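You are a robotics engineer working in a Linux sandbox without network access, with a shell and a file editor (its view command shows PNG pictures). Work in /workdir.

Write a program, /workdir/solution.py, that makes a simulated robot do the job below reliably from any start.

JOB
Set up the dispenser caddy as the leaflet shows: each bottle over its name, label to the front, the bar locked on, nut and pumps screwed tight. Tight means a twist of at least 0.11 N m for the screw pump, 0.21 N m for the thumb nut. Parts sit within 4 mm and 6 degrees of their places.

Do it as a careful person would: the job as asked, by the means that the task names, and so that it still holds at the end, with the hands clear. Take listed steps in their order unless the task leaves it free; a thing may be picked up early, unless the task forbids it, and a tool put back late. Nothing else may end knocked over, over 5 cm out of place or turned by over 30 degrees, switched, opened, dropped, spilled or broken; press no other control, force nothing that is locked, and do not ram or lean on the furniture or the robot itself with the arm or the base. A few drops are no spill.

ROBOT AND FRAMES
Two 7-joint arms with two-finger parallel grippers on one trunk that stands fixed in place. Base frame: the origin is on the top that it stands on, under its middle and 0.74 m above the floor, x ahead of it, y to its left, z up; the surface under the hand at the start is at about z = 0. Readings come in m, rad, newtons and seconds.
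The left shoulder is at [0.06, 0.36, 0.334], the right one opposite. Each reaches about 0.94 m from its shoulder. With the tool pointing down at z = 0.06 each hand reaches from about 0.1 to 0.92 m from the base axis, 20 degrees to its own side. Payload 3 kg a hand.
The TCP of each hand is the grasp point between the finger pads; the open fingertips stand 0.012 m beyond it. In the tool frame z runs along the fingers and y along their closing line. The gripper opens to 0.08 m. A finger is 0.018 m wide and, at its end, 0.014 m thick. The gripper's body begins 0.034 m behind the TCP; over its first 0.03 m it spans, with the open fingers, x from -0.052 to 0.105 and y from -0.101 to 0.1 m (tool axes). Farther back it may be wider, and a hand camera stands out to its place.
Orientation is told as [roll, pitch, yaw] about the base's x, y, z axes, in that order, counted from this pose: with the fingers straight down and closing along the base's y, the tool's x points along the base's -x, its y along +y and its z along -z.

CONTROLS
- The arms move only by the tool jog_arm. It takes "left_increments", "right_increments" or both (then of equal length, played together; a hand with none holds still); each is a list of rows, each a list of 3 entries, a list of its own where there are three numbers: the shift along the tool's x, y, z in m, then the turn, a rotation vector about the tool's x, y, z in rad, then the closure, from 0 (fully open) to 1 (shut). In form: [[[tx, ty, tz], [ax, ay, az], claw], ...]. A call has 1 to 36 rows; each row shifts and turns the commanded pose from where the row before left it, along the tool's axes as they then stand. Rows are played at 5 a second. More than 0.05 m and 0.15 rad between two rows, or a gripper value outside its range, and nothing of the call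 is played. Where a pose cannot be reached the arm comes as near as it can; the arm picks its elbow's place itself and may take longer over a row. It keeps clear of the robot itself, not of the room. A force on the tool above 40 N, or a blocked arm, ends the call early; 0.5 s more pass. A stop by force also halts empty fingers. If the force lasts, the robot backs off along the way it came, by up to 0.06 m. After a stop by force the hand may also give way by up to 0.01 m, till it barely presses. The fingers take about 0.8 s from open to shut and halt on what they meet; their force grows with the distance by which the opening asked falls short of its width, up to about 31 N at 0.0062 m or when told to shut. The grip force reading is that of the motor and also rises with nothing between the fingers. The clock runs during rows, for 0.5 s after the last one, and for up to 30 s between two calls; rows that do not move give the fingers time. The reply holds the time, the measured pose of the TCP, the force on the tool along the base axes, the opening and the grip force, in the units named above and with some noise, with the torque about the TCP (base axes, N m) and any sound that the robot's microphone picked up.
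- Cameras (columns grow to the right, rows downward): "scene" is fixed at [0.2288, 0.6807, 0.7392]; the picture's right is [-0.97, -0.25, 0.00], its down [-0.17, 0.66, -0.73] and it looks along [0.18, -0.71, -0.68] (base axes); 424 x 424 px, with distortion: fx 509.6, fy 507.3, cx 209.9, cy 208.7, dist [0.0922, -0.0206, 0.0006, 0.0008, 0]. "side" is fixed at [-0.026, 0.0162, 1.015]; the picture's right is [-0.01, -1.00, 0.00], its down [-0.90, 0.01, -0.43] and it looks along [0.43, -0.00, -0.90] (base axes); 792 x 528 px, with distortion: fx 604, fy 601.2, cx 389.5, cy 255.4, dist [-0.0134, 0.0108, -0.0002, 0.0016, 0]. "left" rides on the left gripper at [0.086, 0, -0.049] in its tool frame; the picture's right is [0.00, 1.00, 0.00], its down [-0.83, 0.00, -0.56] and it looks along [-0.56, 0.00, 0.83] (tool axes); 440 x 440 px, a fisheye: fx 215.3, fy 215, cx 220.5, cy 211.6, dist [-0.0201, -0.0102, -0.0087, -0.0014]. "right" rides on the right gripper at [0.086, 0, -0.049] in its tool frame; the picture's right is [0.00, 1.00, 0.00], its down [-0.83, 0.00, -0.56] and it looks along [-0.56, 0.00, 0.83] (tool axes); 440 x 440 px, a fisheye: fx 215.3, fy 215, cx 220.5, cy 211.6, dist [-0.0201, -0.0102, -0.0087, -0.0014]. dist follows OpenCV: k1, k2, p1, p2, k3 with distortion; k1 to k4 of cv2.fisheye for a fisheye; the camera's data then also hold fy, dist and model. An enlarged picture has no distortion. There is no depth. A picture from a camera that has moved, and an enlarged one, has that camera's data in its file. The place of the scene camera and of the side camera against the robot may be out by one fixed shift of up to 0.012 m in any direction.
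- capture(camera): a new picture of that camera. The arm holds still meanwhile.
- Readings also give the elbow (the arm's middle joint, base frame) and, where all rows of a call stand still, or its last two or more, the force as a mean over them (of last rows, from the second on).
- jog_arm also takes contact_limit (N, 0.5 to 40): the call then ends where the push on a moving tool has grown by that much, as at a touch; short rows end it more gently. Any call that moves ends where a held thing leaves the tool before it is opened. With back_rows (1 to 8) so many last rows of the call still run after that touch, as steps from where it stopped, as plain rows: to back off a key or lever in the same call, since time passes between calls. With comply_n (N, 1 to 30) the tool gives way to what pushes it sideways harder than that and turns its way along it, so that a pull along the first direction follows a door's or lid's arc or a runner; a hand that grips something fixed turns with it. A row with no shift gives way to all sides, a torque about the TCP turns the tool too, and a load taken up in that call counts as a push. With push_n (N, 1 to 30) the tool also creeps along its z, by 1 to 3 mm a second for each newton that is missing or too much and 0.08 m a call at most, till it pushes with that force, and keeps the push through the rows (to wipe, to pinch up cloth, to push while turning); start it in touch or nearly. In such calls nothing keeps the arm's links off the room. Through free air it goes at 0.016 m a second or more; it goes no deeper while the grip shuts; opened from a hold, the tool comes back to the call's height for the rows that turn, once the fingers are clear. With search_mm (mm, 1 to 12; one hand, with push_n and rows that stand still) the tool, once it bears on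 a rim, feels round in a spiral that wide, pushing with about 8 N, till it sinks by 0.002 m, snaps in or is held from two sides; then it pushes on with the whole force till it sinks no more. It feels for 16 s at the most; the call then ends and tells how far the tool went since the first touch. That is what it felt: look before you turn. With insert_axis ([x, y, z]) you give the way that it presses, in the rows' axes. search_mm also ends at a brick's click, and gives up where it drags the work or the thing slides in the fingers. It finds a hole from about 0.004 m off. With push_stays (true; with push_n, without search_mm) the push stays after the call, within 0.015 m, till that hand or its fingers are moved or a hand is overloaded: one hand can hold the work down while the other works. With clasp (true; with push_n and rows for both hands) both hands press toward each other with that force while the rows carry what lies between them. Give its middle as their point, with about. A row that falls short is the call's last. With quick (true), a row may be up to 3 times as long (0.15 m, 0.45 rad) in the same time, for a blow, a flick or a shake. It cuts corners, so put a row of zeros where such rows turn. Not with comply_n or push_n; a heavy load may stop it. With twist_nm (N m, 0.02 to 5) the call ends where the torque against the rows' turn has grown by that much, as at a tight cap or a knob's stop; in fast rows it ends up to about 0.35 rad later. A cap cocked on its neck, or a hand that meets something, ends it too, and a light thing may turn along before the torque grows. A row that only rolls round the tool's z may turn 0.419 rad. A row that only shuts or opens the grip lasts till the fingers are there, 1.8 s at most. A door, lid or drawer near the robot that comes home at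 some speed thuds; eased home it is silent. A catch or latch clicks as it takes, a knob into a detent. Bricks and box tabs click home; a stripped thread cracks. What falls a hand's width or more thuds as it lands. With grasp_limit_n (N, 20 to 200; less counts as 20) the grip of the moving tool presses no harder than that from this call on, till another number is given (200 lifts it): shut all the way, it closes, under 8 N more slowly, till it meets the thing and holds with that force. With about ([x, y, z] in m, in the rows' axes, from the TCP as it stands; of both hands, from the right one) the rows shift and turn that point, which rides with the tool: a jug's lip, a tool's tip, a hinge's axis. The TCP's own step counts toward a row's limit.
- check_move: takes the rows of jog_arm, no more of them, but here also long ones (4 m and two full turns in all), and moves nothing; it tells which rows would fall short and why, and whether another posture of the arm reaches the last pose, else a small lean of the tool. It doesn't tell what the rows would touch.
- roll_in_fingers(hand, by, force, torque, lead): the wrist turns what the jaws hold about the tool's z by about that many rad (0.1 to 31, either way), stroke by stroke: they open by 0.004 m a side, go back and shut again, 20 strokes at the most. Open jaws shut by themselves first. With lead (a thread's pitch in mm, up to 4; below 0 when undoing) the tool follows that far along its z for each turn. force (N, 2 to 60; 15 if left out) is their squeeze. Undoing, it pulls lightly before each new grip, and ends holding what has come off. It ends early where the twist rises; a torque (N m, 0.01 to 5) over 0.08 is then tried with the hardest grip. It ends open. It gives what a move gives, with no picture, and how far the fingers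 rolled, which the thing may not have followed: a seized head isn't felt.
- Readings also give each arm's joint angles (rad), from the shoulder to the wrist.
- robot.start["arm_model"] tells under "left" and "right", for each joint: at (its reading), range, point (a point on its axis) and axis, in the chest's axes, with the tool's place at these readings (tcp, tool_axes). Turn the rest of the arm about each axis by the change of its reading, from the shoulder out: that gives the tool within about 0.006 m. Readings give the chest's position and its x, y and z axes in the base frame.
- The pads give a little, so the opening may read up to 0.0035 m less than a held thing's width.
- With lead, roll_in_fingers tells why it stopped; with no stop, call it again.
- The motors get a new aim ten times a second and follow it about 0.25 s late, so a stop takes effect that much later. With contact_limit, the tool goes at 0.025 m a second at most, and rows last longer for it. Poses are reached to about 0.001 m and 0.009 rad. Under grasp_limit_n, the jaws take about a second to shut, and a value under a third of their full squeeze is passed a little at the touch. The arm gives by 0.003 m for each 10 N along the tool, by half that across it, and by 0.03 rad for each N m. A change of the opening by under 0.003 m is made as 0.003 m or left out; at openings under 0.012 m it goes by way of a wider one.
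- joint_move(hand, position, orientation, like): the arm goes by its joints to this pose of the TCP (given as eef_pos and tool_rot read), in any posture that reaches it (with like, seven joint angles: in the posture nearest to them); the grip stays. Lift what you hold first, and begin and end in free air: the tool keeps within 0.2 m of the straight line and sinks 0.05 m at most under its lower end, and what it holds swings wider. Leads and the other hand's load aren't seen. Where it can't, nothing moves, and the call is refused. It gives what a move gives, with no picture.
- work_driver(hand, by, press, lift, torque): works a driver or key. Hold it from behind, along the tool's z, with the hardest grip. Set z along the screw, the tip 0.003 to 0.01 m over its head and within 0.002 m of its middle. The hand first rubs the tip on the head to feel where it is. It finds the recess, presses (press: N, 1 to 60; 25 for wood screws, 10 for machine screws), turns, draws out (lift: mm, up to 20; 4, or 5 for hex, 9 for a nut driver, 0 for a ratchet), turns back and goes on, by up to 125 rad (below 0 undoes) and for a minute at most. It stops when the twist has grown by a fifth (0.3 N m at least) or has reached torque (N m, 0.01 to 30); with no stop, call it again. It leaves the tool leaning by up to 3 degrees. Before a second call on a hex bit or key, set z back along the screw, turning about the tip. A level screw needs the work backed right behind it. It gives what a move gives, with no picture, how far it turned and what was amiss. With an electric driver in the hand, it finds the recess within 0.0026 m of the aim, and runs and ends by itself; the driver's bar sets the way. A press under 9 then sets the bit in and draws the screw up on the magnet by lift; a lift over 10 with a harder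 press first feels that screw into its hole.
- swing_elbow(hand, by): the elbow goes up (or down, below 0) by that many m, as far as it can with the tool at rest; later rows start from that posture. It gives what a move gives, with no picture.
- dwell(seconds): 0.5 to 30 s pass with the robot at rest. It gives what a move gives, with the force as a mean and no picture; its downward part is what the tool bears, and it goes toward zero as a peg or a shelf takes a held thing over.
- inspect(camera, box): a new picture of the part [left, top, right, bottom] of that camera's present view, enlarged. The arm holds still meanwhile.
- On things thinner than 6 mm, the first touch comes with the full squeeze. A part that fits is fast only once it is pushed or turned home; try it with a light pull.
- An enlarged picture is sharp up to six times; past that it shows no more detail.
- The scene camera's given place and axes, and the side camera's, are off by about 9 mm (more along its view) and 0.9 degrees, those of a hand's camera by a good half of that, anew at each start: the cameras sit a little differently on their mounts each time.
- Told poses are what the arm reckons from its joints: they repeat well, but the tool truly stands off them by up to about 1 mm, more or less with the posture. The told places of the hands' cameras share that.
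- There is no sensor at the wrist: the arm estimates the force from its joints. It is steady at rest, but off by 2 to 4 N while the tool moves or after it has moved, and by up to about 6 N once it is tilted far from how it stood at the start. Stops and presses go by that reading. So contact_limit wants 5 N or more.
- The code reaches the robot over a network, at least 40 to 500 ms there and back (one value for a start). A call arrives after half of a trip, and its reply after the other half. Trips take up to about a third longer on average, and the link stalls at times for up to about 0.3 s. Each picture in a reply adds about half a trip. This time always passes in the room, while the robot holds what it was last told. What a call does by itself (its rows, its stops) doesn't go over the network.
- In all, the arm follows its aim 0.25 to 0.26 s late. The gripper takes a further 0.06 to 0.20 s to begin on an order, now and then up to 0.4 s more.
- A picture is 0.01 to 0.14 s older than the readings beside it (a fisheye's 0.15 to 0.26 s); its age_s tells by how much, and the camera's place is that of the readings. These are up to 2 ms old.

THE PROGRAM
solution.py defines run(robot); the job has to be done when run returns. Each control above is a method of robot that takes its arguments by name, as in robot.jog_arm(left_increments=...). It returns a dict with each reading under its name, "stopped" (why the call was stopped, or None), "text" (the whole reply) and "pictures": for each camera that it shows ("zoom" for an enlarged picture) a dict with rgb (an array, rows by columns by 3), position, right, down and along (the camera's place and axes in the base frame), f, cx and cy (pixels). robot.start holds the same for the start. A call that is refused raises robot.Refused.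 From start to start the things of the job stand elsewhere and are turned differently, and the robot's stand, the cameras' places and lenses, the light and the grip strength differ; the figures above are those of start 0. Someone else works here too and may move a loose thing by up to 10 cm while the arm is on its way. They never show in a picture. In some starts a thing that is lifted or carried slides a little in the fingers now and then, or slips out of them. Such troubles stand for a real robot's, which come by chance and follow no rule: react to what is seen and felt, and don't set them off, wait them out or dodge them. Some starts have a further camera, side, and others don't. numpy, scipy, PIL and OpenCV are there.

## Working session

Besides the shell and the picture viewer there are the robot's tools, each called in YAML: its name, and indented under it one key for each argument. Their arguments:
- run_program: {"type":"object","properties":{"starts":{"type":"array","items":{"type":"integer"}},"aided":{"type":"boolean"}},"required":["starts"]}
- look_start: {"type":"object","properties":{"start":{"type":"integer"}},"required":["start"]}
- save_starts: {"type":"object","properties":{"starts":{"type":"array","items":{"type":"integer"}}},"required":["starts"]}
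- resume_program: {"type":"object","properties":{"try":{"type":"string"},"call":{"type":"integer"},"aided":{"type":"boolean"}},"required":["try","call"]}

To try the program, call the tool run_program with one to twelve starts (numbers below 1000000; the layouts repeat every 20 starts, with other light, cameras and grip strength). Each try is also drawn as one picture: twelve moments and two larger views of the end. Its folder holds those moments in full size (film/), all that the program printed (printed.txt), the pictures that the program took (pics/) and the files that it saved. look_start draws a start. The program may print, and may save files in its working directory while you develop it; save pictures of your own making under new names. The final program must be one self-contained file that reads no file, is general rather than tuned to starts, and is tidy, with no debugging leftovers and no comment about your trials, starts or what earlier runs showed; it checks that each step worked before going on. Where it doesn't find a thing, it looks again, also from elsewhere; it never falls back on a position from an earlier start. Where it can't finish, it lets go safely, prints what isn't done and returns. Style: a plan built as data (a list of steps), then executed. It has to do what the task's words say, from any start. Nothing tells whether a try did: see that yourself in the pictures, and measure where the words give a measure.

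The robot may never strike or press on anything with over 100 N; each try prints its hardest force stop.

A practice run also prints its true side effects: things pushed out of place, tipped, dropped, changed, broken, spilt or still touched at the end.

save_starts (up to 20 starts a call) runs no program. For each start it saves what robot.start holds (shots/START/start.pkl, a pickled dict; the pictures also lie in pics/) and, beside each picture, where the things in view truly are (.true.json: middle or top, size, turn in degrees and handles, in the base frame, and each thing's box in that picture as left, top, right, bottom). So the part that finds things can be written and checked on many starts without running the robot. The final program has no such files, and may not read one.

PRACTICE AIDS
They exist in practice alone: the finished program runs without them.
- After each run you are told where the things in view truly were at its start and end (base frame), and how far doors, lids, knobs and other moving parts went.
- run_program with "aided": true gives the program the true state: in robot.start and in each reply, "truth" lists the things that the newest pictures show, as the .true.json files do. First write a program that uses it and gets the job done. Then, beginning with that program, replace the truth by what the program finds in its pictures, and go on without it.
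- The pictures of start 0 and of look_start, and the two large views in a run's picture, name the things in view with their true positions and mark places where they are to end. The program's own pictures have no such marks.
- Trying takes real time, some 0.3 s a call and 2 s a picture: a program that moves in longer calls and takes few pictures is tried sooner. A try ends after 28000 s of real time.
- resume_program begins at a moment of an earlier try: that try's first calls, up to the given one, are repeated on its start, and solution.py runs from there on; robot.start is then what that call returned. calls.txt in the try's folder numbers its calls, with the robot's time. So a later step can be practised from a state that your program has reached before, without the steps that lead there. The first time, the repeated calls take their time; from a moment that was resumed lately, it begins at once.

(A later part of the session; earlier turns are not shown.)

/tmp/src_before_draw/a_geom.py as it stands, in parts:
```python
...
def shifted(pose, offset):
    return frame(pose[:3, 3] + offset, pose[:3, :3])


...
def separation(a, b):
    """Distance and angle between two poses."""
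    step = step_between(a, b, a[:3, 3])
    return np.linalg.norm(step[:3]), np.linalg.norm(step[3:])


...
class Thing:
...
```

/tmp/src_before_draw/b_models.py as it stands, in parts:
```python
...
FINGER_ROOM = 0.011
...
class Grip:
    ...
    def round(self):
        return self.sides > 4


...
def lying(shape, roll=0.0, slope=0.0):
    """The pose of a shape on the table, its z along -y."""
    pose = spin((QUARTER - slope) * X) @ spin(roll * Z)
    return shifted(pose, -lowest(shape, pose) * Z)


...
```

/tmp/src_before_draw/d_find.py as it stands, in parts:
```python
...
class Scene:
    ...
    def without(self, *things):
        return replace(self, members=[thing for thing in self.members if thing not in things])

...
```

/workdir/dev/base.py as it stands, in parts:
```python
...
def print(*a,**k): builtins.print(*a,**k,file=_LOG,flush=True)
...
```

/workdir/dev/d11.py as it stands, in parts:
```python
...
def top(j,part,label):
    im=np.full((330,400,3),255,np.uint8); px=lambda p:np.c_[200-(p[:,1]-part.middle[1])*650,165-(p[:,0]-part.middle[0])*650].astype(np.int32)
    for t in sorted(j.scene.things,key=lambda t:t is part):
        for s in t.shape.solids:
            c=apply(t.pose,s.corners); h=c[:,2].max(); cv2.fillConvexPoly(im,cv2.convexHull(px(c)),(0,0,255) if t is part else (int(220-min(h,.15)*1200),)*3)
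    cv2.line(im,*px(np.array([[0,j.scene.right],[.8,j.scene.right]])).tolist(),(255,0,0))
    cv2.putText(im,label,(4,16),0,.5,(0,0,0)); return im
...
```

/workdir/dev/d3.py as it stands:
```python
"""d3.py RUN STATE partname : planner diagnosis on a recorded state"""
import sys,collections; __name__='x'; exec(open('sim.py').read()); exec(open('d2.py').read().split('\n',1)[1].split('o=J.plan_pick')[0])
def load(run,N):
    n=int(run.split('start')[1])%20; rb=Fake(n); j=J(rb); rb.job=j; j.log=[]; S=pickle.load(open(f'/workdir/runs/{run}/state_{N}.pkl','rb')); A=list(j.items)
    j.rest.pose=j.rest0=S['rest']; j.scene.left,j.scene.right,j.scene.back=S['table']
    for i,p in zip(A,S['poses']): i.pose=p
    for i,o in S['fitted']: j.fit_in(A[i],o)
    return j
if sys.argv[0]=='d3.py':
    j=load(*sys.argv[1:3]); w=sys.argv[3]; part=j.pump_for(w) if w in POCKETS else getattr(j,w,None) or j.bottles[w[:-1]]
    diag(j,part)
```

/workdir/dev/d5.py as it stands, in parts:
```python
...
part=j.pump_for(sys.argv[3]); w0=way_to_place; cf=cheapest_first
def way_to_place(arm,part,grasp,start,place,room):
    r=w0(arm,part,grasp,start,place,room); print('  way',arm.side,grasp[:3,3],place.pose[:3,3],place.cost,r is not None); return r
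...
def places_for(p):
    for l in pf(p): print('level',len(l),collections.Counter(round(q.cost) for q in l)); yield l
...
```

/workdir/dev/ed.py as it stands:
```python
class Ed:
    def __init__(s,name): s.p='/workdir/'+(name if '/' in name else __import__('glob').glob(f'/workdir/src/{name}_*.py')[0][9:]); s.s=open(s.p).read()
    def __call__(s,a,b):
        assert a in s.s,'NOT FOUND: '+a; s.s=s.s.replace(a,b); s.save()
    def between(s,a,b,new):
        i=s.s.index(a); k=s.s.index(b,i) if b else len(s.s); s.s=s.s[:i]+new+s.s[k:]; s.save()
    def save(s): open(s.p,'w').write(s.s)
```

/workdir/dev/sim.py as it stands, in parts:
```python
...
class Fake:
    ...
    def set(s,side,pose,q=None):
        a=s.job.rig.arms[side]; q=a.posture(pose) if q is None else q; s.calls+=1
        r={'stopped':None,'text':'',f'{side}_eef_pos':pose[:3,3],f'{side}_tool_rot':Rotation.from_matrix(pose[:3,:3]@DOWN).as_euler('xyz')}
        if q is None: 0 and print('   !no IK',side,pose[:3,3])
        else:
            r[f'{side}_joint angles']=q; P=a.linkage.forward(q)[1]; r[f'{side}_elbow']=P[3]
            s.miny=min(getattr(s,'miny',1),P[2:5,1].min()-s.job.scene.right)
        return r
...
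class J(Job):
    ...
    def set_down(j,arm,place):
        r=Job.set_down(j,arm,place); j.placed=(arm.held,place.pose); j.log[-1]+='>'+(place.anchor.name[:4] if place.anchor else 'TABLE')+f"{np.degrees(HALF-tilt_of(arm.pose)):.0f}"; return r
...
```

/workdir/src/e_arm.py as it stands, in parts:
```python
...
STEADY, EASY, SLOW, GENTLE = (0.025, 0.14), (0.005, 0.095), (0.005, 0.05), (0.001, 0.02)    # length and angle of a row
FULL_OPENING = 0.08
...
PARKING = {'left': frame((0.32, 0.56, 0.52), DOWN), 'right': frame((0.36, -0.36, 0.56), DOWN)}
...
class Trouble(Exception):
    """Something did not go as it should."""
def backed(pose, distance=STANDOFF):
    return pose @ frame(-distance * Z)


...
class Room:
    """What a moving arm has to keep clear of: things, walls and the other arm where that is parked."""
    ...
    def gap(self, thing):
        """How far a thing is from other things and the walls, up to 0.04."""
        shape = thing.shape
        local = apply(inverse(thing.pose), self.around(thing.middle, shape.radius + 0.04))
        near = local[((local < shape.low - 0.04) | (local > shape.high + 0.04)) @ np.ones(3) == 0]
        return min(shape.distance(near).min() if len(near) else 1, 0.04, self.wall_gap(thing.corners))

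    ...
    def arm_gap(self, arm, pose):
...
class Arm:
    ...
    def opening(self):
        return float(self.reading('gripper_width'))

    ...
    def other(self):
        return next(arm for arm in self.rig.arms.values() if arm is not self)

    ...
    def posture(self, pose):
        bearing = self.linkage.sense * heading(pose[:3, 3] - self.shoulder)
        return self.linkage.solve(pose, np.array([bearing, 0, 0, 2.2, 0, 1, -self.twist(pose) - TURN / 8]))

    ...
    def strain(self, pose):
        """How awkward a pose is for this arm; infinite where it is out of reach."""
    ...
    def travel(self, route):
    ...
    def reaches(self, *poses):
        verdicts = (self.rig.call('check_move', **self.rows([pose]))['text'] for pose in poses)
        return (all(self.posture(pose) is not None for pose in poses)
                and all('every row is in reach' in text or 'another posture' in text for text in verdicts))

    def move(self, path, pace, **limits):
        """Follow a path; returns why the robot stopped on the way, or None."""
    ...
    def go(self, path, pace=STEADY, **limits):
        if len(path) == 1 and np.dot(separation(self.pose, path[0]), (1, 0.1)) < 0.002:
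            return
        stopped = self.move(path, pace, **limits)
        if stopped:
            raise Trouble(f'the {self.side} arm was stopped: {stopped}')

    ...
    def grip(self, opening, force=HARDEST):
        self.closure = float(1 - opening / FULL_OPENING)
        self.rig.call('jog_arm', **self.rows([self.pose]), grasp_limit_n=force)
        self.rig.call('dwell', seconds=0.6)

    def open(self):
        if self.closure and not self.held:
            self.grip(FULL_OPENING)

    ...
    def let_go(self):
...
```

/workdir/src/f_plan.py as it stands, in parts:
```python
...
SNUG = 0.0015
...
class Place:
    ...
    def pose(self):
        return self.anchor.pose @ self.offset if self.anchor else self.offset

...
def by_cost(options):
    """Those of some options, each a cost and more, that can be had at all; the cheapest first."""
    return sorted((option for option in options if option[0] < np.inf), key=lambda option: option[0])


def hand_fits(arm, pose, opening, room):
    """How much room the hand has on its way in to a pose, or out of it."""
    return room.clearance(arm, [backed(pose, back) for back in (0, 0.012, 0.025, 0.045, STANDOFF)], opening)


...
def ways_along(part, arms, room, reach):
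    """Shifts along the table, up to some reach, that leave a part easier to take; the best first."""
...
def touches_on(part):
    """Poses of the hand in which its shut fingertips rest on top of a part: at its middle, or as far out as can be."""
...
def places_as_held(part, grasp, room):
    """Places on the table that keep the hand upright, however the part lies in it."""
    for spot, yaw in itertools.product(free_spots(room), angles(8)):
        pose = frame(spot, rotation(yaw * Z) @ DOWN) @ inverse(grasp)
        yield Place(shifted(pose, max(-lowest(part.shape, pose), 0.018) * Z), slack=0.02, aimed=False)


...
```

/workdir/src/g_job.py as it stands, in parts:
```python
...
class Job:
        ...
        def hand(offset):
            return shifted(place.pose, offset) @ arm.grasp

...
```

```bash
cd /workdir && cat dev/t17.py; sed -n '/^def evidence_on/,$p' src/d_find.py | head -150; sed -n '/^class Evidence/,/^def /p' src/c_vision.py src/d_find.py
```

```text
"""t17.py KIND RUN... : take_aim on the recorded views of held parts at their goals, from perturbed priors"""
import sys; sys.path.insert(0,'/workdir/dev')
import bench,t6
from bench import *
kind=sys.argv[1]; g=vars(t6); rng=np.random.default_rng(0)
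for run in sys.argv[2:]:
    run='/workdir/runs/'+run; L=open(run+'/log.txt').read().split('\n'); calls=[]; cur=[]
    for l in L:
        if 'PICK' in l: cur=None
        elif f'refit {kind} s' in l:
            if cur is None: cur=[]
            else: cur.append(int(l[1:5]))
        elif f'SET {kind}' in l and 'on caddy' in l and cur: calls+=cur[:3]; cur=[]
    if not calls: continue
    V,M=views_of(run,0,max(calls)+2); mounts(run,M)
    for v in V[:6]: v.materials
    P=harness.Replay(run+'/calls.pkl',0); out=[]
    for c in calls[:9]:
        v=max((v for v in V if v.i<=c),key=lambda v:v.i); job=Job(P); job.scene.left,job.scene.right,job.scene.back=.7,-.6,.73; pumps=list(job.pumps)
        if not v.truth: continue
        for it in true_items([dict(t,tilt=0) for t in v.truth if t['tilt']<3]):
            tgt=pumps.pop(0) if it.name=='pump' else next(i for i in job.items if i.name==it.name or (it.name=='stand' and i is job.stand)); tgt.pose=it.pose
        near=[i for i in job.items if i.pose is not None and i.name==kind and np.linalg.norm(apply(i.pose,i.spot)-v.hand[:3,3])<.02]
        if not near: continue
        part=near[0]; true=part.pose; part.goals=part.goals or list(job.necks.values())
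        arm=job.rig.arms[v.side]; arm.look=lambda *a:v; job.rig.readings[v.side+'_eef_pos']=v.hand[:3,3]; job.rig.readings[v.side+'_tool_rot']=Rotation.from_matrix(v.hand[:3,:3]@DOWN).as_euler('xyz')
        res=[]
        for roll,slide in ((0,0),(.22,0),(-.22,0),(0,.004)) if kind=='pump' else ((0,0),(0,.001),(0,.004),(0,-.004)):
            part.pose=shifted(true@spin(roll*Z),slide*unit(v.hand[:3,0]+v.hand[:3,2]*rng.normal())); arm.held,arm.grasp=part,inverse(part.pose)@v.hand
            try:
                job.take_aim(arm,part.goals[0],False); st=step_between(true,part.pose,apply(true,part.spot))
                res.append('%.0f/%.1f'%(np.degrees(st[5]),np.linalg.norm(st[:3])*1e3) if kind=='pump' else '%.1f/%.0f'%(np.linalg.norm(st[:3])*1e3,np.degrees(np.hypot(*st[3:5]))))
            except Trouble: res.append('T')
        out.append(f'{c}:'+','.join(res))
    print(run[-11:],' '.join(out),flush=True)
def evidence_on(item, views, scene):
    return Evidence(item.shape, item.middle, views, scene.without(item))


def best_of(item, poses, views, scene, play):
    """The fits of the most promising of some poses of an item, and of its twins."""
    known, rated, near_by = [], [], 0.01 + 0.3 * item.shape.radius
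    for pose in poses:
        middle = apply(pose, item.shape.middle)
        near = [evidence for evidence in known if np.linalg.norm(evidence.centre - middle) < near_by]
        if not near and len(known) < 6:
            known.append(Evidence(item.shape, middle, views, scene, near_by + 0.025))
            near = known[-1:]
        if near:
            rated.append((near[0].rate(pose), near[0]))
    if not rated:
        return []
    rated.sort(key=lambda pair: -pair[0].score)
    as_given = [evidence.sharpen(fit.pose, play) for fit, evidence in rated[:2]]
    for keep, rounds in ((12, 4), (3, 12)):
        rated = [(evidence.climb(fit.pose, play, rounds), evidence) for fit, evidence in rated[:keep]]
        rated.sort(key=lambda pair: -pair[0].score)
    best, evidence = rated[0]
    twins = [best.pose @ twin for twin in item.twins]
    twins = [evidence.climb(pose, play, 4) for pose in twins if lowest(item.shape, pose) > -0.008]
    fits = [evidence.settle(fit.pose, play) for fit in [best] + sorted(twins, key=lambda fit: -fit.score)[:3]]
    if play is RESTING:
        fits.append(evidence.slide(max(fits, key=lambda fit: fit.merit)))
    return as_given + fits


def locate(item, hints, views, scene):
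    """The best fit of an item: as hinted by poses and their play, resting anywhere, or else in any pose at all."""
    def searches():
        yield from hints
        yield seeds(item.shape, item.rests, views, scene), RESTING
        if item.grips:
            yield seeds(item.shape, [], views, scene), LOOSE

    best = Fit()
    for poses, play in searches():
        for fit in best_of(item, poses, views, scene, play):
            doubted = play is LOOSE and (fit.outline < best.outline + 0.05 or lowest(item.shape, fit.pose) < -0.002)
            if fit.merit > best.merit and not doubted and scene.touches(item.shape, fit.pose) < 0.85:
                best = fit
        if best.good:
            break
    if item.grips and best.pose is not None:
        middle = apply(best.pose, item.shape.middle)
        for rest in item.rests if item.shape.turned and middle[2] < 0.03 else ():
            poses = [spin(yaw * Z) @ rest for yaw in angles(8)]
            poses = [shifted(pose, (middle - apply(pose, item.shape.middle)) * (1, 1, 0)) for pose in poses]
            best = max([best] + best_of(item, poses, views, scene, RESTING), key=lambda fit: fit.merit)
        free = Evidence(item.shape, middle, views, scene).settle(best.pose, LOOSE)
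        if (free.outline > best.outline + 0.08 and lowest(item.shape, free.pose) > -0.002
                and np.dot(separation(free.pose, best.pose), (1, 0.03)) > 0.003
                and scene.touches(item.shape, free.pose)):
            return free
    return best


BLANK, LETTERED = 0.007, 0.016


def label_faces(bottle):
    """For each face of a bottle: a grid of points where a label would be, and the way that the face looks."""
    grid = np.stack(np.meshgrid(np.arange(*LABEL[0], 0.0004), -BOTTLE_HALF, np.arange(*LABEL[1], 0.0004)), -1)[0]
    return [(apply(bottle.pose @ turn, grid), -(bottle.pose @ turn)[:3, 1]) for turn in bottle.same]


def lettering(face, view, scene):
    """How strongly a face shows level lines of print, or None where the view does not show it well."""
    grid, outward = face
    seen = view.detail.sees(grid[::4, ::4].reshape(-1, 3), scene.things)
    if seen.mean() < 0.97 or outward @ unit(view.eye - grid.mean((0, 1))) < 0.3:
        return None
    bands = np.log(sample(view.detail.rgb.mean(2), view.detail.project(grid)) + 20).mean(0)
    for _ in range(2):
        bands = bands - gaussian_filter1d(bands, 7)
    return np.abs(gaussian_filter1d(bands, 2)[6:-6]).mean()


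def read_label(bottle, views, scene):
    """Turn a bottle's pose so that its front is the labelled face; returns whether that face is known."""
    patterns = []
    for face in label_faces(bottle):
        seen = [value for value in (lettering(face, view, scene) for view in views) if value is not None]
        patterns.append(max(seen, default=(BLANK + LETTERED) / 2))
    bottle.pose = bottle.pose @ bottle.same[np.argmax(patterns)]
    return sum(value > LETTERED for value in patterns) == 1 or sum(value > BLANK for value in patterns) == 1


def calibrate(camera, item, views, scene):
    """Correct a camera's mount until its views agree on where an item stands; returns how far they still differ."""
    def unpack(values):
        return nudged(frame(), values[:6], 0 * Z), nudged(start, np.r_[values[6:8], 0, 0, 0, values[8]], start[:3, 3])

    def misfits(values):
        error, pose = unpack(values)
        return [step_between(pose, told @ error @ seen, apply(pose, item.shape.middle)) for told, seen, _ in sightings]

    def residuals(values):
        weighted = [weight @ misfit for (_, _, weight), misfit in zip(sightings, misfits(values))]
        return np.concatenate(weighted + [values[:6] / np.repeat((0.005, 0.01), 3)])

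    for play in [RESTING] + [freedom(0.004, 0.02)] * 3 + [freedom(0.002, 0.015)] * 2:
        start, sightings = item.pose, []
        for view in views:
            fit = evidence_on(item, [view], scene).settle(start, play)
            doubt = np.linalg.inv(fit.information + np.eye(6)) + np.diag(np.repeat((0.0005, 0.003), 3) ** 2)
            if play is RESTING:
                doubt += np.diag(np.repeat((0.002, 0.03), 3) ** 2)
            sightings.append((view.told, inverse(view.pose) @ fit.pose, np.linalg.inv(np.linalg.cholesky(doubt))))
        values = least_squares(residuals, np.zeros(9), x_scale=0.01, loss='soft_l1').x
        camera.error, item.pose = unpack(values)
    return max(np.linalg.norm(misfit[:3]) for misfit in misfits(values))


class Evidence:
    """What some views say about a shape near a place."""

    def __init__(self, shape, centre, views, scene, reach=0.03):
        self.shape, self.centre, self.views, self.scene = shape, centre, views, scene
        size = 96 if shape.radius < 0.08 else 176
        self.windows = [Window(view, scene, shape.colours, centre, shape.radius + reach, size) for view in views]

    def rate(self, pose):
        score, right, area = np.sum([window.tally(self.shape, pose) for window in self.windows], 0)
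        return Fit(pose, score, score / (area + 5e-5), (right + 3e-5) / (area + 5e-5), area)

    def climb(self, pose, play, rounds=14):
        """Improve a silhouette by random steps that shrink; the columns of play span the first steps."""
        random, best = np.random.default_rng(0), self.rate(pose)
        for scale in np.geomspace(1, 0.1, rounds):
            for step in scale * random.normal(size=(16, 6)) * (random.random((16, 6)) < 0.6) @ play.T:
                trial = self.rate(nudged(best.pose, step, apply(best.pose, self.shape.middle)))
                best = trial if trial.score > best.score else best
        return best

    def sharpen(self, pose, play):
        """Fit the shape by its edges."""
        thing = Thing(self.shape, pose)
        outline, information = fit_edges(thing, self.views, self.scene, play)
        if self.shape.turned:
            thing.pose = frame(thing.pose[:3, 3], rotation(turn_onto(pose[:3, 2], thing.pose[:3, 2])) @ pose[:3, :3])
        return replace(self.rate(thing.pose), outline=outline, information=information)

    def settle(self, pose, play):
        """Fit the shape, which is about at a pose: by its edges alone, and by its silhouette first."""
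        fits = [self.sharpen(start, play) for start in (pose, self.climb(pose, play, 8).pose)]
        return max(fits, key=lambda fit: fit.outline + 0.15 * fit.support - 8 * separation(pose, fit.pose)[0])

    def slide(self, fit):
        """A long shape fits fairly well when it is off lengthwise: see whether it fits better elsewhere on its line."""
        if self.shape.radius < 0.08 or fit.outline > 0.75 or abs(fit.pose[2, 2]) < 0.99:
            return fit
        trials = [self.rate(fit.pose @ frame(side * x * X)) for x in np.arange(0.012, 0.11, 0.012) for side in (-1, 1)]
        other = self.settle(max(trials, key=lambda trial: trial.score).pose, RESTING)
        return other if other.outline > fit.outline + 0.06 and other.score > fit.score else fit

    def follow(self, pose, plays):
        """Fit the shape with the least of some ever wider plays that it needs."""
        def merit(fit):
            return fit.outline + 0.15 * fit.match - 8 * separation(pose, fit.pose)[0]

        best = self.sharpen(pose, plays[0])
        for play in plays[1:]:
            if best.outline < 0.75:
                wider = self.settle(pose, play)
                best = wider if merit(wider) > merit(best) + 0.05 else best
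        return self.slide(best) if plays[-1] is RESTING else best


def evidence_on(item, views, scene):
```

```bash
cd /workdir && sed -n '/^def fit_edges/,/^class /p;/^def swivelled/,/^def /p' src/c_vision.py src/d_find.py; cat dev/t6.py | head -40; cat dev/show.py
```

```text
def swivelled(thing, view, scene, turns):
    """A thing's pose after the one of some turns about its z that puts the most of its outline on edges."""
    def votes(turn):
        pixels, normals, outline, _ = visible_edges(view, Thing(thing.shape, thing.pose @ spin(turn * Z)), scene)
        offsets, contrast = edges_across(view, pixels[outline], normals[outline], 3)
        return np.sum((clarity(contrast) * np.exp(-0.5 * (offsets / 1.5) ** 2)).max(1) - 0.35) - 18 * abs(turn)

    return thing.pose @ spin(max(turns, key=votes) * Z)


def scan_edges(thing, views, scene, freedom):
def fit_edges(thing, views, scene, freedom):
    """Move a thing within its freedom onto the edges in the views.

    Returns the share of its outline that was found, and the information on its six coordinates.
    """
    start, views = thing.pose, views + [view.detail for view in views if view.detail]
    scan_edges(thing, views, scene, freedom)
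    for reach, crease_weight in ((3, 0), (2.5, 0.3), (2, 0.3), (2, 0.3)):
        information, pull, found = np.zeros((6, 6)), np.zeros(6), [np.zeros(3)]
        for view in views:
            pixels, normals, outline, jacobian = visible_edges(view, thing, scene)
            if len(pixels) > 2:
                variance = 5 * (1 + np.sum((MODEL_ERROR * jacobian[:, :3]) ** 2, 1))
                offsets, contrast = edges_across(view, pixels, normals, reach)
                merit = contrast / (contrast + 0.1) * np.exp(-0.7 * (offsets / reach) ** 2)
                likeliest = np.arange(len(pixels)), merit.argmax(1)
                offset, clear = offsets[likeliest], clarity(contrast[likeliest])
                weight = clear * np.where(outline, 1, crease_weight) / (1 + (2 * offset / reach) ** 2) ** 2 / variance
                information += jacobian.T @ (jacobian * weight[:, None])
                pull += jacobian.T @ (weight * offset)
                found.append((clear * np.exp(-0.5 * (offset / 1.2) ** 2))[outline])
        drift = np.linalg.pinv(freedom) @ step_between(start, thing.pose, apply(start, thing.shape.middle))
        step = freedom @ np.linalg.solve(freedom.T @ information @ freedom + np.eye(6), freedom.T @ pull - drift)
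        thing.pose = nudged(thing.pose, step, thing.middle)
    return np.concatenate(found).mean(), information


# ---------------------------------------------------------- finding things


def freedom(shift, turn, axes=np.eye(3)):
    """How far a thing may be off along and about some axes; a single number counts for all three."""
    return np.kron(np.eye(2), axes) * np.r_[np.ones(3) * shift, np.ones(3) * turn]


RESTING = freedom((0.005, 0.005, 0), (0, 0, 0.15))
LOOSE = freedom(0.005, 0.15)
SEATED = freedom((0.0007, 0.0007, 0), (0, 0, 0.02))
THREADED = freedom((0.0007, 0.0007, 0.003), (0, 0, 0.2))


@dataclass
class Scene:
import sys; sys.path.insert(0,'/workdir/dev')
exec(open('/workdir/dev/lib.py').read())
import harness
def views_of(run,lo=0,hi=10**9):
    """(index, side, View with detail, truth) for every capture in a run"""
    R=list(harness.records(run+'/calls.pkl')); M={'left':Camera(),'right':Camera()}
    class Rb: start=R[0][2]
    rig=Rig(Rb); out=[]
    for i,(n,k,r) in enumerate(R):
        if 'refused' in r: continue
        rig.readings.update(r)
        if not lo<=i<=hi: continue
        if n=='capture':
            v=View(harness.unpack(r)['pictures'][k['camera']],M[k['camera']],[t for a in rig.arms.values() for t in a.body()])
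            v.i,v.side,v.truth,v.hand,v.opening=i,k['camera'],r.get('truth'),rig.arms[k['camera']].pose,rig.arms[k['camera']].opening; out.append(v)
        if n=='inspect' and out: out[-1].detail=View(harness.unpack(r)['pictures']['zoom'],out[-1].camera,out[-1].screens)
    return out,M
if __name__=='__main__':
    V,M=views_of('runs/024_start13',26,218)
    V=[v for v in V if v.detail]
    print([(v.i,v.side[0]) for v in V])
    M['right'].error=frame(np.array([.3,-.5,6.6])*1e-3,rotation(np.array([3.3,5.3,4.7])*1e-3))
    M['left'].error=frame(np.array([3.7,-.2,-4])*1e-3,rotation(np.array([11.3,9.5,.3])*1e-3))
    c=Item(caddy_shape(),standing((.3997,.004,0),np.radians(-119.7))); ims=[]
    for v in V[:4]+V[8:12]:
        f=settle(c.shape,c.pose,[v],Scene(robot_body()),freedom(.003,.02))
        print(v.i,v.side,v.detail.size,f.support,f.outline,step_between(c.pose,f.pose,c.middle)*1e3)
        ims.append(cv2.resize(draw(v.detail,[Thing(c.shape,f.pose)],sc=1),(480,480),interpolation=cv2.INTER_AREA))
    cv2.imwrite('v/a.png',grid(ims,4))
"""show.py RUN call... : zoom pictures (with true things drawn) -> v/a.png ; -r raw"""
import sys; sys.path.insert(0,'/workdir/dev')
from bench import *
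A=sys.argv[1:]; raw='-r' in A; mark='-m' in A; A=[a for a in A if a[0]!='-']; run='/workdir/runs/'+A[0]; C=list(map(int,A[1:])); V,M=views_of(run,min(C)-6,max(C)+2); mounts(run,M); ims=[]
for c in C:
    v=max((v for v in V if v.i<=c),key=lambda v:v.i); w=v if raw or not v.detail else v.detail
    im=draw(w,[t for t in true_items(v.truth) if t.name!='leaflet'] if mark else [],sc=1); im=cv2.resize(im,(400,400),interpolation=cv2.INTER_AREA); cv2.putText(im,f'{v.i}{v.side[0]}',(3,14),0,.5,(0,255,255)); ims.append(im)
cv2.imwrite('/workdir/dev/v/a.png',grid(ims,min(4,len(ims))))
```

```bash
cd /workdir/dev && export OMP_NUM_THREADS=1 && python3 show.py 049_start87 1105 1131 1227 && cp v/a.png v/b.png && python3 show.py 049_start87 1105 1131 1227 -r && python3 -c "
import cv2,numpy as np; cv2.imwrite('v/a.png',np.vstack([cv2.imread('v/b.png'),cv2.imread('v/a.png')]))"
```

```text
(no output)
```

View /workdir/dev/v/a.png

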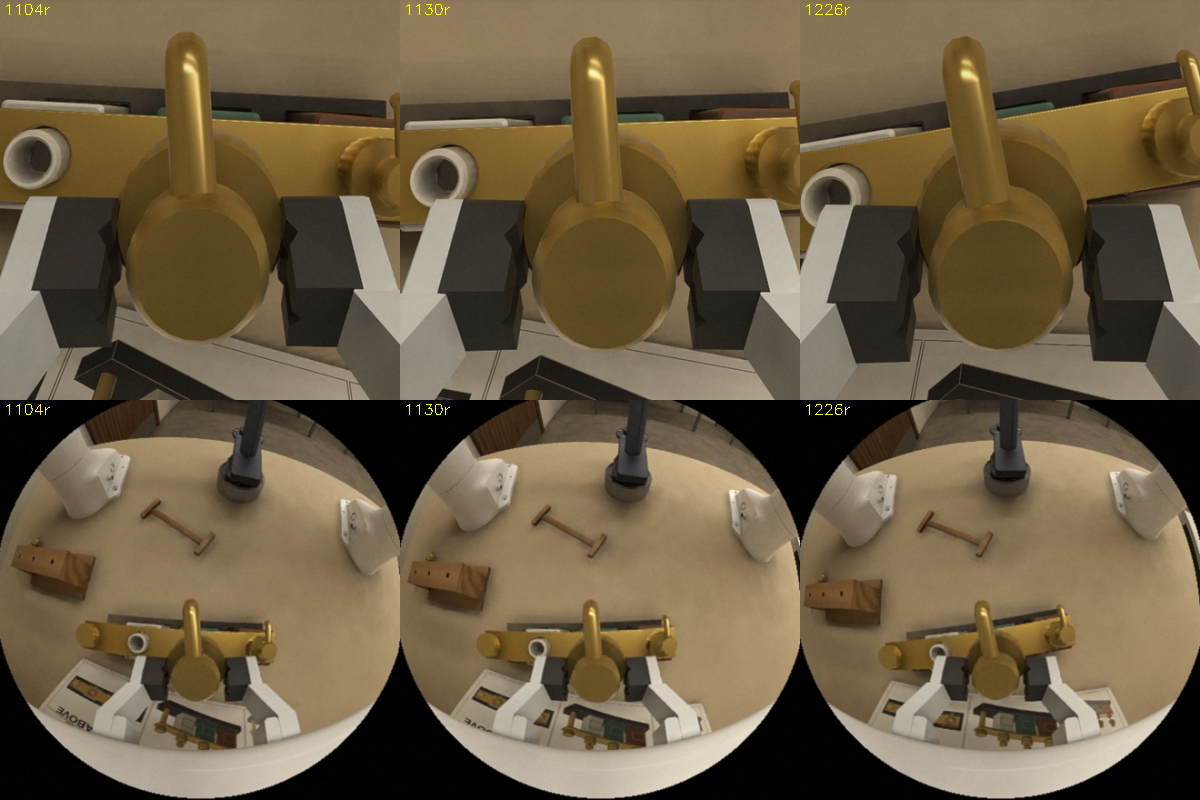

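```bash
cd /workdir/dev && cat > /tmp/e.py <<'EOF'
from ed import Ed
e=Ed('e')
e('''        widest, self.held = self.held.opening(self.grasp) if self.held else FULL_OPENING, None
        if self.closure == 1:
            self.grip(min(self.opening + FINGER_ROOM, widest))
''','''        room, self.held = self.held.grip(self.grasp).room if self.held else FINGER_ROOM, None
        if self.closure == 1:
            self.grip(min(self.opening + room, FULL_OPENING))
''')
g=Ed('g')
g('''            arm.go([level, level, hand(height * Z)], SLOW, contact_limit=10)
''','''            if arm.move([level, level, hand(height * Z)], SLOW, contact_limit=10):
                return False
''')
g.between('''        part, failed = arm.held, []
        while len(failed) < 3:''','''        raise Trouble(f'the {part.name} cannot be put down')''','''        part, failed = arm.held, []
        for places in itertools.chain([planned], self.places_for(part, arm)):
            room = Room(self.scene.without(part))
            routes = ((place, way_to_place(arm, part, arm.grasp, arm.pose, place, room))
                      for _, place in by_cost((arm.strain(one.pose @ arm.grasp) + one.cost, one) for one in places)
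                      if all(separation(place.pose, other.pose)[0] > 0.001 for other in failed))
            place, route = next(((place, route) for place, route in routes
                                 if route and arm.reaches(place.pose @ arm.grasp)), (None, None))
            if place:
                arm.travel(route)
                if self.set_down(arm, place):
                    return arm.let_go()
                arm.go([shifted(arm.pose, (place.stops[0] + place.pose[2, 3] - part.pose[2, 3]) * Z)], SLOW)
                failed.append(place)
''')
g('''    def places_for(self, part):
        """A part's goals; then where it can be put down to be gripped afresh: first upright, then lying."""''','''    def places_for(self, part):
        """A part's goals; then where it can be put down to be gripped afresh: upright, lying, or just as it is held."""''')
g('''self.places_for(part, arm)''','''self.places_for(part)''')
g('''+ onward, room)

    def plan_pick''','''+ onward, room)
        yield from (places_as_held(part, arm.grasp, room) for arm in self.arms if arm.held is part)

    def plan_pick''')
g('''            plan = self.plan_pick(part, 1) or''','''            if Room(self.scene.without(part, self.caddy)).gap(Thing(part.shape, part.goals[0].pose)) < 0:
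                raise Trouble(f'something lies in the place of the {part.name}')
            plan = self.plan_pick(part, 1) or''')
EOF
PYTHONPATH=. python3 /tmp/e.py; awk '$0 ~ /^\[ *([0-9]|[0-9][0-9]|10[0-9]|5[0-7][0-9]) /' ../runs/049_start79/log.txt | cut -c1-170; ls ../runs/049_start79/state* | tr '\n' ' '; cat d5.py
```

```text
[  21    29   33] table 0.662 -0.646 0.78
[  21    29   58]  locate leaflet v4 s0.8 m0.93 o0.67 sc995 [569.    4.5   0. ] y-90 t0.0 err[-3.   4.5 -0.5] dy-0 T0
[  21    29  101]  locate caddy v4 s0.6 m0.75 o0.74 sc217 [347.  -21.9  -0. ] y-112 t0.0 err[-3.  -2.9 -0. ] dy-1 T0
[  21    29  140]  locate pump stand v4 s0.7 m0.75 o0.76 sc214 [ 349.5 -316.1    0. ] y105 t0.0 err[-3.5 -0.1  0. ] dy-180 T0
[  21    29  172]  locate shampoo bottle v4 s0.6 m0.78 o0.61 sc40 [253.8 422.2   0. ] y13 t0.0 err[-11.2   0.2   0. ] dy-89 T0
[  21    29  199]  locate conditioner bottle v4 s0.6 m0.79 o0.67 sc53 [152.  199.3   0. ] y122 t0.0 err[-6.  -1.7  0. ] dy-167 T0
[  21    29  234]  locate body wash bottle v4 s0.6 m0.89 o0.61 sc54 [386.6 191.2   0. ] y59 t0.0 err[-6.4 -2.8  0. ] dy-179 T0
[  56   106  306] calibrate 2.94 [-3.5  4.2 -3.4] [1.7 2.2 7.9] [346.2 -12.3  -0. ] y-112 t0.0 err[27.2 63.7 -0. ] dy-1 T0
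[  56   106  306] ## trouble: the views of the right camera do not agree
[  73   142  335] table 0.658 -0.646 0.666
[  73   142  362]  locate leaflet v4 s0.6 m0.92 o0.68 sc751 [568.7   3.9  -0. ] y-90 t0.0 err[-3.3  3.9 -0.5] dy-0 T0
[  73   142  380]  locate caddy v4 s0.6 m0.75 o0.74 sc223 [315.7 -78.5  -0. ] y-111 t0.0 err[-3.3 -2.5  0. ] dy-0 T0
[  73   142  406]  locate pump stand v4 s0.7 m0.75 o0.76 sc213 [ 349.2 -316.    -0. ] y105 t0.0 err[-3.8  0.  -0. ] dy-180 T0
[  73   142  434]  locate shampoo bottle v4 s0.6 m0.79 o0.60 sc40 [254.7 420.7  -0. ] y-167 t0.0 err[-10.3  -1.3  -0. ] dy91 T0
[  73   142  462]  locate conditioner bottle v4 s0.6 m0.80 o0.67 sc54 [152.3 199.   -0. ] y31 t0.0 err[-5.7 -2.  -0. ] dy102 T0
[  73   142  495]  locate body wash bottle v4 s0.5 m0.89 o0.61 sc50 [387.  191.1  -0. ] y149 t0.0 err[-6.  -2.9 -0. ] dy-89 T0
[ 108   220  606] calibrate 0.59 [ 0.9  6.3 -5.9] [10.3 -1.2 -3.7] [318.4 -75.3  -0. ] y-111 t0.0 err[-0.6  0.7  0. ] dy0 T0
[ 500   824 1553]    > check_move l None None left hand would fall short: row 1 (row 1: the arm would meet the other arm; short by 0.036 m and 0.017 rad; no clear posture
[ 501   824 1558]    > check_move l None None left hand would fall short: row 1 (row 1: the arm would meet the other arm; short by 0.021 m and 0.017 rad; no clear posture
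[ 502   824 1561]    > check_move l None None left hand would fall short: row 1 (row 1: the arm would meet the other arm; short by 0.036 m and 0.017 rad; no clear posture
[ 503   824 1564]    > check_move l None None left hand would fall short: row 1 (row 1: the arm would meet the other arm; short by 0.036 m and 0.017 rad; no clear posture
[ 504   824 1569]    > check_move l None None left hand would fall short: row 1 (row 1: the arm would meet the other arm; short by 0.036 m and 0.017 rad; no clear posture
[ 505   824 1574]    > check_move l None None left hand would fall short: row 1 (row 1: the arm would meet the other arm; short by 0.036 m and 0.017 rad; no clear posture
[ 506   824 1582]    > check_move l None None left hand would fall short: row 1 (row 1: the arm would meet the other arm; short by 0.021 m and 0.017 rad; no clear posture
[ 507   824 1586]    > check_move l None None left hand would fall short: row 1 (row 1: the arm would meet the other arm; short by 0.021 m and 0.017 rad; no clear posture
[ 508   824 1590]    > check_move l None None left hand would fall short: row 1 (row 1: the arm would meet the other arm; short by 0.021 m and 0.017 rad; no clear posture
[ 509   824 1596]    > check_move l None None left hand would fall short: row 1 (row 1: the arm would meet the other arm; short by 0.021 m and 0.017 rad; no clear posture
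[ 510   824 1601]    > check_move l None None left hand would fall short: row 1 (row 1: the arm would meet the other arm; short by 0.021 m and 0.017 rad; no clear posture
[ 511   824 1605]    > check_move l None None left hand would fall short: row 1 (row 1: the arm would meet the other arm; short by 0.036 m and 0.017 rad; no clear posture
[ 512   824 1608]    > check_move l None None left hand would fall short: row 1 (row 1: the arm would meet the other arm; short by 0.021 m and 0.017 rad; no clear posture
[ 513   824 1612]    > check_move l None None left hand would fall short: row 1 (row 1: the arm would meet the other arm; short by 0.036 m and 0.017 rad; no clear posture
[ 514   824 1617]    > check_move l None None left hand would fall short: row 1 (row 1: the arm would meet the other arm; short by 0.021 m and 0.017 rad; no clear posture
[ 515   824 1625]    > check_move l None None left hand would fall short: row 1 (row 1: the arm would meet the other arm; short by 0.023 m and 0.017 rad; no clear posture
[ 515   824 1644] NO PICK nut
[ 516   824 1673]    > check_move l None None left hand would fall short: row 1 (row 1: the arm would meet the other arm; short by 0.017 m and 0.0 rad; no clear posture r
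[ 517   824 1674]    > check_move l None None left hand would fall short: row 1 (row 1: the arm would meet the other arm; short by 0.017 m and 0.0 rad; no clear posture r
[ 518   824 1677]    > check_move l None None left hand would fall short: row 1 (row 1: the arm would meet the other arm; short by 0.017 m and 0.0 rad; no clear posture r
[ 519   824 1678]    > check_move l None None left hand would fall short: row 1 (row 1: the arm would meet the other arm; short by 0.036 m and 0.017 rad; no clear posture
[ 520   824 1679]    > check_move l None None left hand would fall short: row 1 (row 1: the arm would meet the other arm; short by 0.017 m and 0.0 rad; no clear posture r
[ 521   824 1680]    > check_move l None None left hand would fall short: row 1 (row 1: the arm would meet the other arm; short by 0.017 m and 0.0 rad; no clear posture r
[ 522   824 1681]    > check_move l None None left hand would fall short: row 1 (row 1: the arm would meet the other arm; short by 0.021 m and 0.017 rad; no clear posture
[ 523   824 1683]    > check_move l None None left hand would fall short: row 1 (row 1: the arm would meet the other arm; short by 0.017 m and 0.0 rad; no clear posture r
[ 524   824 1683]    > check_move l None None left hand would fall short: row 1 (row 1: the arm would meet the other arm; short by 0.017 m and 0.0 rad; no clear posture r
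[ 525   824 1684]    > check_move l None None left hand would fall short: row 1 (row 1: the arm would meet the other arm; short by 0.036 m and 0.017 rad; no clear posture
[ 526   824 1685]    > check_move l None None left hand would fall short: row 1 (row 1: the arm would meet the other arm; short by 0.036 m and 0.017 rad; no clear posture
[ 527   824 1686]    > check_move l None None left hand would fall short: row 1 (row 1: the arm would meet the other arm; short by 0.017 m and 0.0 rad; no clear posture r
[ 528   824 1689]    > check_move l None None left hand would fall short: row 1 (row 1: the arm would meet the other arm; short by 0.021 m and 0.017 rad; no clear posture
[ 529   824 1691]    > check_move l None None left hand would fall short: row 1 (row 1: the arm would meet the other arm; short by 0.021 m and 0.017 rad; no clear posture
[ 530   824 1696]    > check_move l None None left hand would fall short: row 1 (row 1: the arm would meet the other arm; short by 0.017 m and 0.0 rad; no clear posture r
[ 531   824 1709]    > check_move l None None left hand would fall short: row 1 (row 1: the arm would meet the other arm; short by 0.017 m and 0.0 rad; no clear posture r
[ 532   824 1713]    > check_move l None None left hand would fall short: row 1 (row 1: the arm would meet the other arm; short by 0.017 m and 0.0 rad; no clear posture r
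[ 533   824 1718]    > check_move l None None left hand would fall short: row 1 (row 1: the arm would meet the other arm; short by 0.017 m and 0.0 rad; no clear posture r
[ 534   824 1721]    > check_move l None None left hand would fall short: row 1 (row 1: the arm would meet the other arm; short by 0.017 m and 0.0 rad; no clear posture r
[ 535   824 1726]    > check_move l None None left hand would fall short: row 1 (row 1: the arm would meet the other arm; short by 0.017 m and 0.0 rad; no clear posture r
[ 536   824 1732]    > check_move l None None left hand would fall short: row 1 (row 1: the arm would meet the other arm; short by 0.017 m and 0.0 rad; no clear posture r
[ 537   824 1737]    > check_move l None None left hand would fall short: row 1 (row 1: the arm would meet the other arm; short by 0.017 m and 0.0 rad; no clear posture r
[ 538   824 1744]    > check_move l None None left hand would fall short: row 1 (row 1: the arm would meet the other arm; short by 0.017 m and 0.0 rad; no clear posture r
[ 539   824 1749]    > check_move l None None left hand would fall short: row 1 (row 1: the arm would meet the other arm; short by 0.017 m and 0.0 rad; no clear posture r
[ 540   824 1756]    > check_move l None None left hand would fall short: row 1 (row 1: the arm would meet the other arm; short by 0.017 m and 0.0 rad; no clear posture r
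[ 541   824 1759]    > check_move l None None left hand would fall short: row 1 (row 1: the arm would meet the other arm; short by 0.017 m and 0.0 rad; no clear posture r
[ 542   824 1762]    > check_move l None None left hand would fall short: row 1 (row 1: the arm would meet the other arm; short by 0.017 m and 0.0 rad; no clear posture r
[ 543   824 1766]    > check_move l None None left hand would fall short: row 1 (row 1: the arm would meet the other arm; short by 0.017 m and 0.0 rad; no clear posture r
[ 544   824 1771]    > check_move l None None left hand would fall short: row 1 (row 1: the arm would meet the other arm; short by 0.017 m and 0.0 rad; no clear posture r
[ 545   824 1775]    > check_move l None None left hand would fall short: row 1 (row 1: the arm would meet the other arm; short by 0.017 m and 0.0 rad; no clear posture r
[ 546   824 1781]    > check_move l None None left hand would fall short: row 1 (row 1: the arm would meet the other arm; short by 0.017 m and 0.0 rad; no clear posture r
[ 547   824 1784]    > check_move l None None left hand would fall short: row 1 (row 1: the arm would meet the other arm; short by 0.017 m and 0.0 rad; no clear posture r
[ 548   824 1788]    > check_move l None None left hand would fall short: row 1 (row 1: the arm would meet the other arm; short by 0.017 m and 0.0 rad; no clear posture r
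[ 549   824 1791]    > check_move l None None left hand would fall short: row 1 (row 1: the arm would meet the other arm; short by 0.017 m and 0.0 rad; no clear posture r
[ 550   824 1797]    > check_move l None None left hand would fall short: row 1 (row 1: the arm would meet the other arm; short by 0.017 m and 0.0 rad; no clear posture r
[ 551   824 1802]    > check_move l None None left hand would fall short: row 1 (row 1: the arm would meet the other arm; short by 0.017 m and 0.0 rad; no clear posture r
[ 552   824 1805]    > check_move l None None left hand would fall short: row 1 (row 1: the arm would meet the other arm; short by 0.036 m and 0.017 rad; no clear posture
[ 553   824 1807]    > check_move l None None left hand would fall short: row 1 (row 1: the arm would meet the other arm; short by 0.036 m and 0.017 rad; no clear posture
[ 554   824 1811]    > check_move l None None left hand would fall short: row 1 (row 1: the arm would meet the other arm; short by 0.017 m and 0.0 rad; no clear posture r
[ 555   824 1815]    > check_move l None None left hand would fall short: row 1 (row 1: the arm would meet the other arm; short by 0.036 m and 0.017 rad; no clear posture
[ 556   824 1820]    > check_move l None None left hand would fall short: row 1 (row 1: the arm would meet the other arm; short by 0.017 m and 0.0 rad; no clear posture r
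[ 557   824 1825]    > check_move l None None left hand would fall short: row 1 (row 1: the arm would meet the other arm; short by 0.036 m and 0.017 rad; no clear posture
[ 558   824 1831]    > check_move l None None left hand would fall short: row 1 (row 1: the arm would meet the other arm; short by 0.017 m and 0.0 rad; no clear posture r
[ 559   824 1836]    > check_move l None None left hand would fall short: row 1 (row 1: the arm would meet the other arm; short by 0.036 m and 0.017 rad; no clear posture
[ 560   824 1839]    > check_move l None None left hand would fall short: row 1 (row 1: the arm would meet the other arm; short by 0.021 m and 0.017 rad; no clear posture
[ 561   824 1843]    > check_move l None None left hand would fall short: row 1 (row 1: the arm would meet the other arm; short by 0.021 m and 0.017 rad; no clear posture
[ 561   824 1852] NO PICK nut
[ 562   824 1885]    > check_move l None None left hand would fall short: row 1 (row 1: the arm would meet the other arm; short by 0.029 m and 0.017 rad; no clear posture
[ 563   824 1885]    > check_move l None None left hand would fall short: row 1 (row 1: the arm would meet the other arm; short by 0.029 m and 0.017 rad; no clear posture
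[ 563   824 1886] ## trouble: there is no way to take the nut and put it down
../runs/049_start79/state_1107.pkl ../runs/049_start79/state_159.pkl ../runs/049_start79/state_206.pkl ../runs/049_start79/state_226.pkl ../runs/049_start79/state_275.pkl ../runs/049_start79/state_318.pkl ../runs/049_start79/state_329.pkl ../runs/049_start79/state_388.pkl ../runs/049_start79/state_398.pkl ../runs/049_start79/state_449.pkl ../runs/049_start79/state_461.pkl ../runs/049_start79/state_589.pkl ../runs/049_start79/state_707.pkl ../runs/049_start79/state_765.pkl ../runs/049_start79/state_882.pkl ../runs/049_start79/state_989.pkl import sys; __name__='x'; exec(open('d3.py').read())
j=load(*sys.argv[1:3]); j.truth={}; t=time.time()
for a in j.arms: j.rig.readings.update(j.rig.robot.set(a.side,PARKING[a.side]))
part=j.pump_for(sys.argv[3]); w0=way_to_place; cf=cheapest_first
def way_to_place(arm,part,grasp,start,place,room):
    r=w0(arm,part,grasp,start,place,room); print('  way',arm.side,grasp[:3,3],place.pose[:3,3],place.cost,r is not None); return r
def cheapest_first(o,r):
    n=0
    for x in cf(o,r): n+=1; yield x
    print('exhausted',n,getattr(r,'__name__','dest'),round(time.time()-t))
pf=j.places_for
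def places_for(p):
    for l in pf(p): print('level',len(l),collections.Counter(round(q.cost) for q in l)); yield l
j.places_for=places_for
try: j.plan_pick(part)
except Trouble as e: print(e)
rest=Room(j.scene.without(part)); room=Room(j.scene); flat=list(pf(part))[2]; ways=list(itertools.islice(ways_out(part,rest),5)); n=0
for arm in j.arms:
  for grp in holds_on(part,part.pose,3):
    for c,g in grp:
        hand=part.pose@g
        if arm.strain(hand)<np.inf and hand_fits(arm,hand,part.opening(g),room)>SNUG:
            P=[p for p in flat if arm.strain(p.pose@g)<np.inf]; G=[hand_fits(arm,p.pose@g,part.opening(g),rest) for p in P[::7]]
            print(arm.side,g[:3,3]*1e3,g[:3,2],'post',arm.posture(hand) is not None,round(arm.strain(hand),1),len(P),max(G,default=0)); n+=1
            break
```

```bash
cd /workdir/dev && export OMP_NUM_THREADS=1 && cat d3.py | head -14; cat > /tmp/x.py <<'EOF'
import sys; __name__='x'; exec(open('d3.py').read())
j=load('049_start79','461'); j.truth={}
for a in j.arms: j.rig.readings.update(j.rig.robot.set(a.side,PARKING[a.side]))
part=j.nut; src=open('d11.py').read(); exec(src[src.index('def top'):src.index('ims=[]')]); cv2.imwrite('v/a.png',cv2.resize(top(j,part,''),None,fx=1.5,fy=1.5))
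room=Room(j.scene.without(part))
T=[(a,h) for h in touches_on(part) for a in j.arms if a.strain(h)<np.inf]; F=[(a,h) for a,h in T if hand_fits(a,h,0,room)>SNUG]
for a,h in F: print(a.side,h[:3,2],h[:3,0],round(a.strain(h),1),a.posture(h) is not None,round(room.arm_gap(a,h)*1e3),round(hand_fits(a,h,0,room)*1e3), a.posture(h) is not None and bool(a.route(PARKING[a.side],backed(h),Room(j.scene),0)))
W=ways_along(part,j.arms,room,.28); print(len(W),[(w[:2]*100).round(1).tolist() for w in W[:12]])
EOF
python3 /tmp/x.py | tail -42
```

```text
"""d3.py RUN STATE partname : planner diagnosis on a recorded state"""
import sys,collections; __name__='x'; exec(open('sim.py').read()); exec(open('d2.py').read().split('\n',1)[1].split('o=J.plan_pick')[0])
def load(run,N):
    n=int(run.split('start')[1])%20; rb=Fake(n); j=J(rb); rb.job=j; j.log=[]; S=pickle.load(open(f'/workdir/runs/{run}/state_{N}.pkl','rb')); A=list(j.items)
    j.rest.pose=j.rest0=S['rest']; j.scene.left,j.scene.right,j.scene.back=S['table']
    for i,p in zip(A,S['poses']): i.pose=p
    for i,o in S['fitted']: j.fit_in(A[i],o)
    return j
if sys.argv[0]=='d3.py':
    j=load(*sys.argv[1:3]); w=sys.argv[3]; part=j.pump_for(w) if w in POCKETS else getattr(j,w,None) or j.bottles[w[:-1]]
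    diag(j,part)
left [-0.19 -0.05 -0.98] [-0.95 -0.25  0.2 ] 4.1 True 10 6 True
41 [[-7.0, 16.1], [10.8, -25.0], [-8.9, 20.5], [5.8, -26.6], [-9.6, 13.8], [-12.3, 17.8], [4.7, -21.9], [-6.8, 9.9], [0.5, -27.2], [0.4, -22.4], [-10.8, 25.0], [8.9, -20.5]]
```

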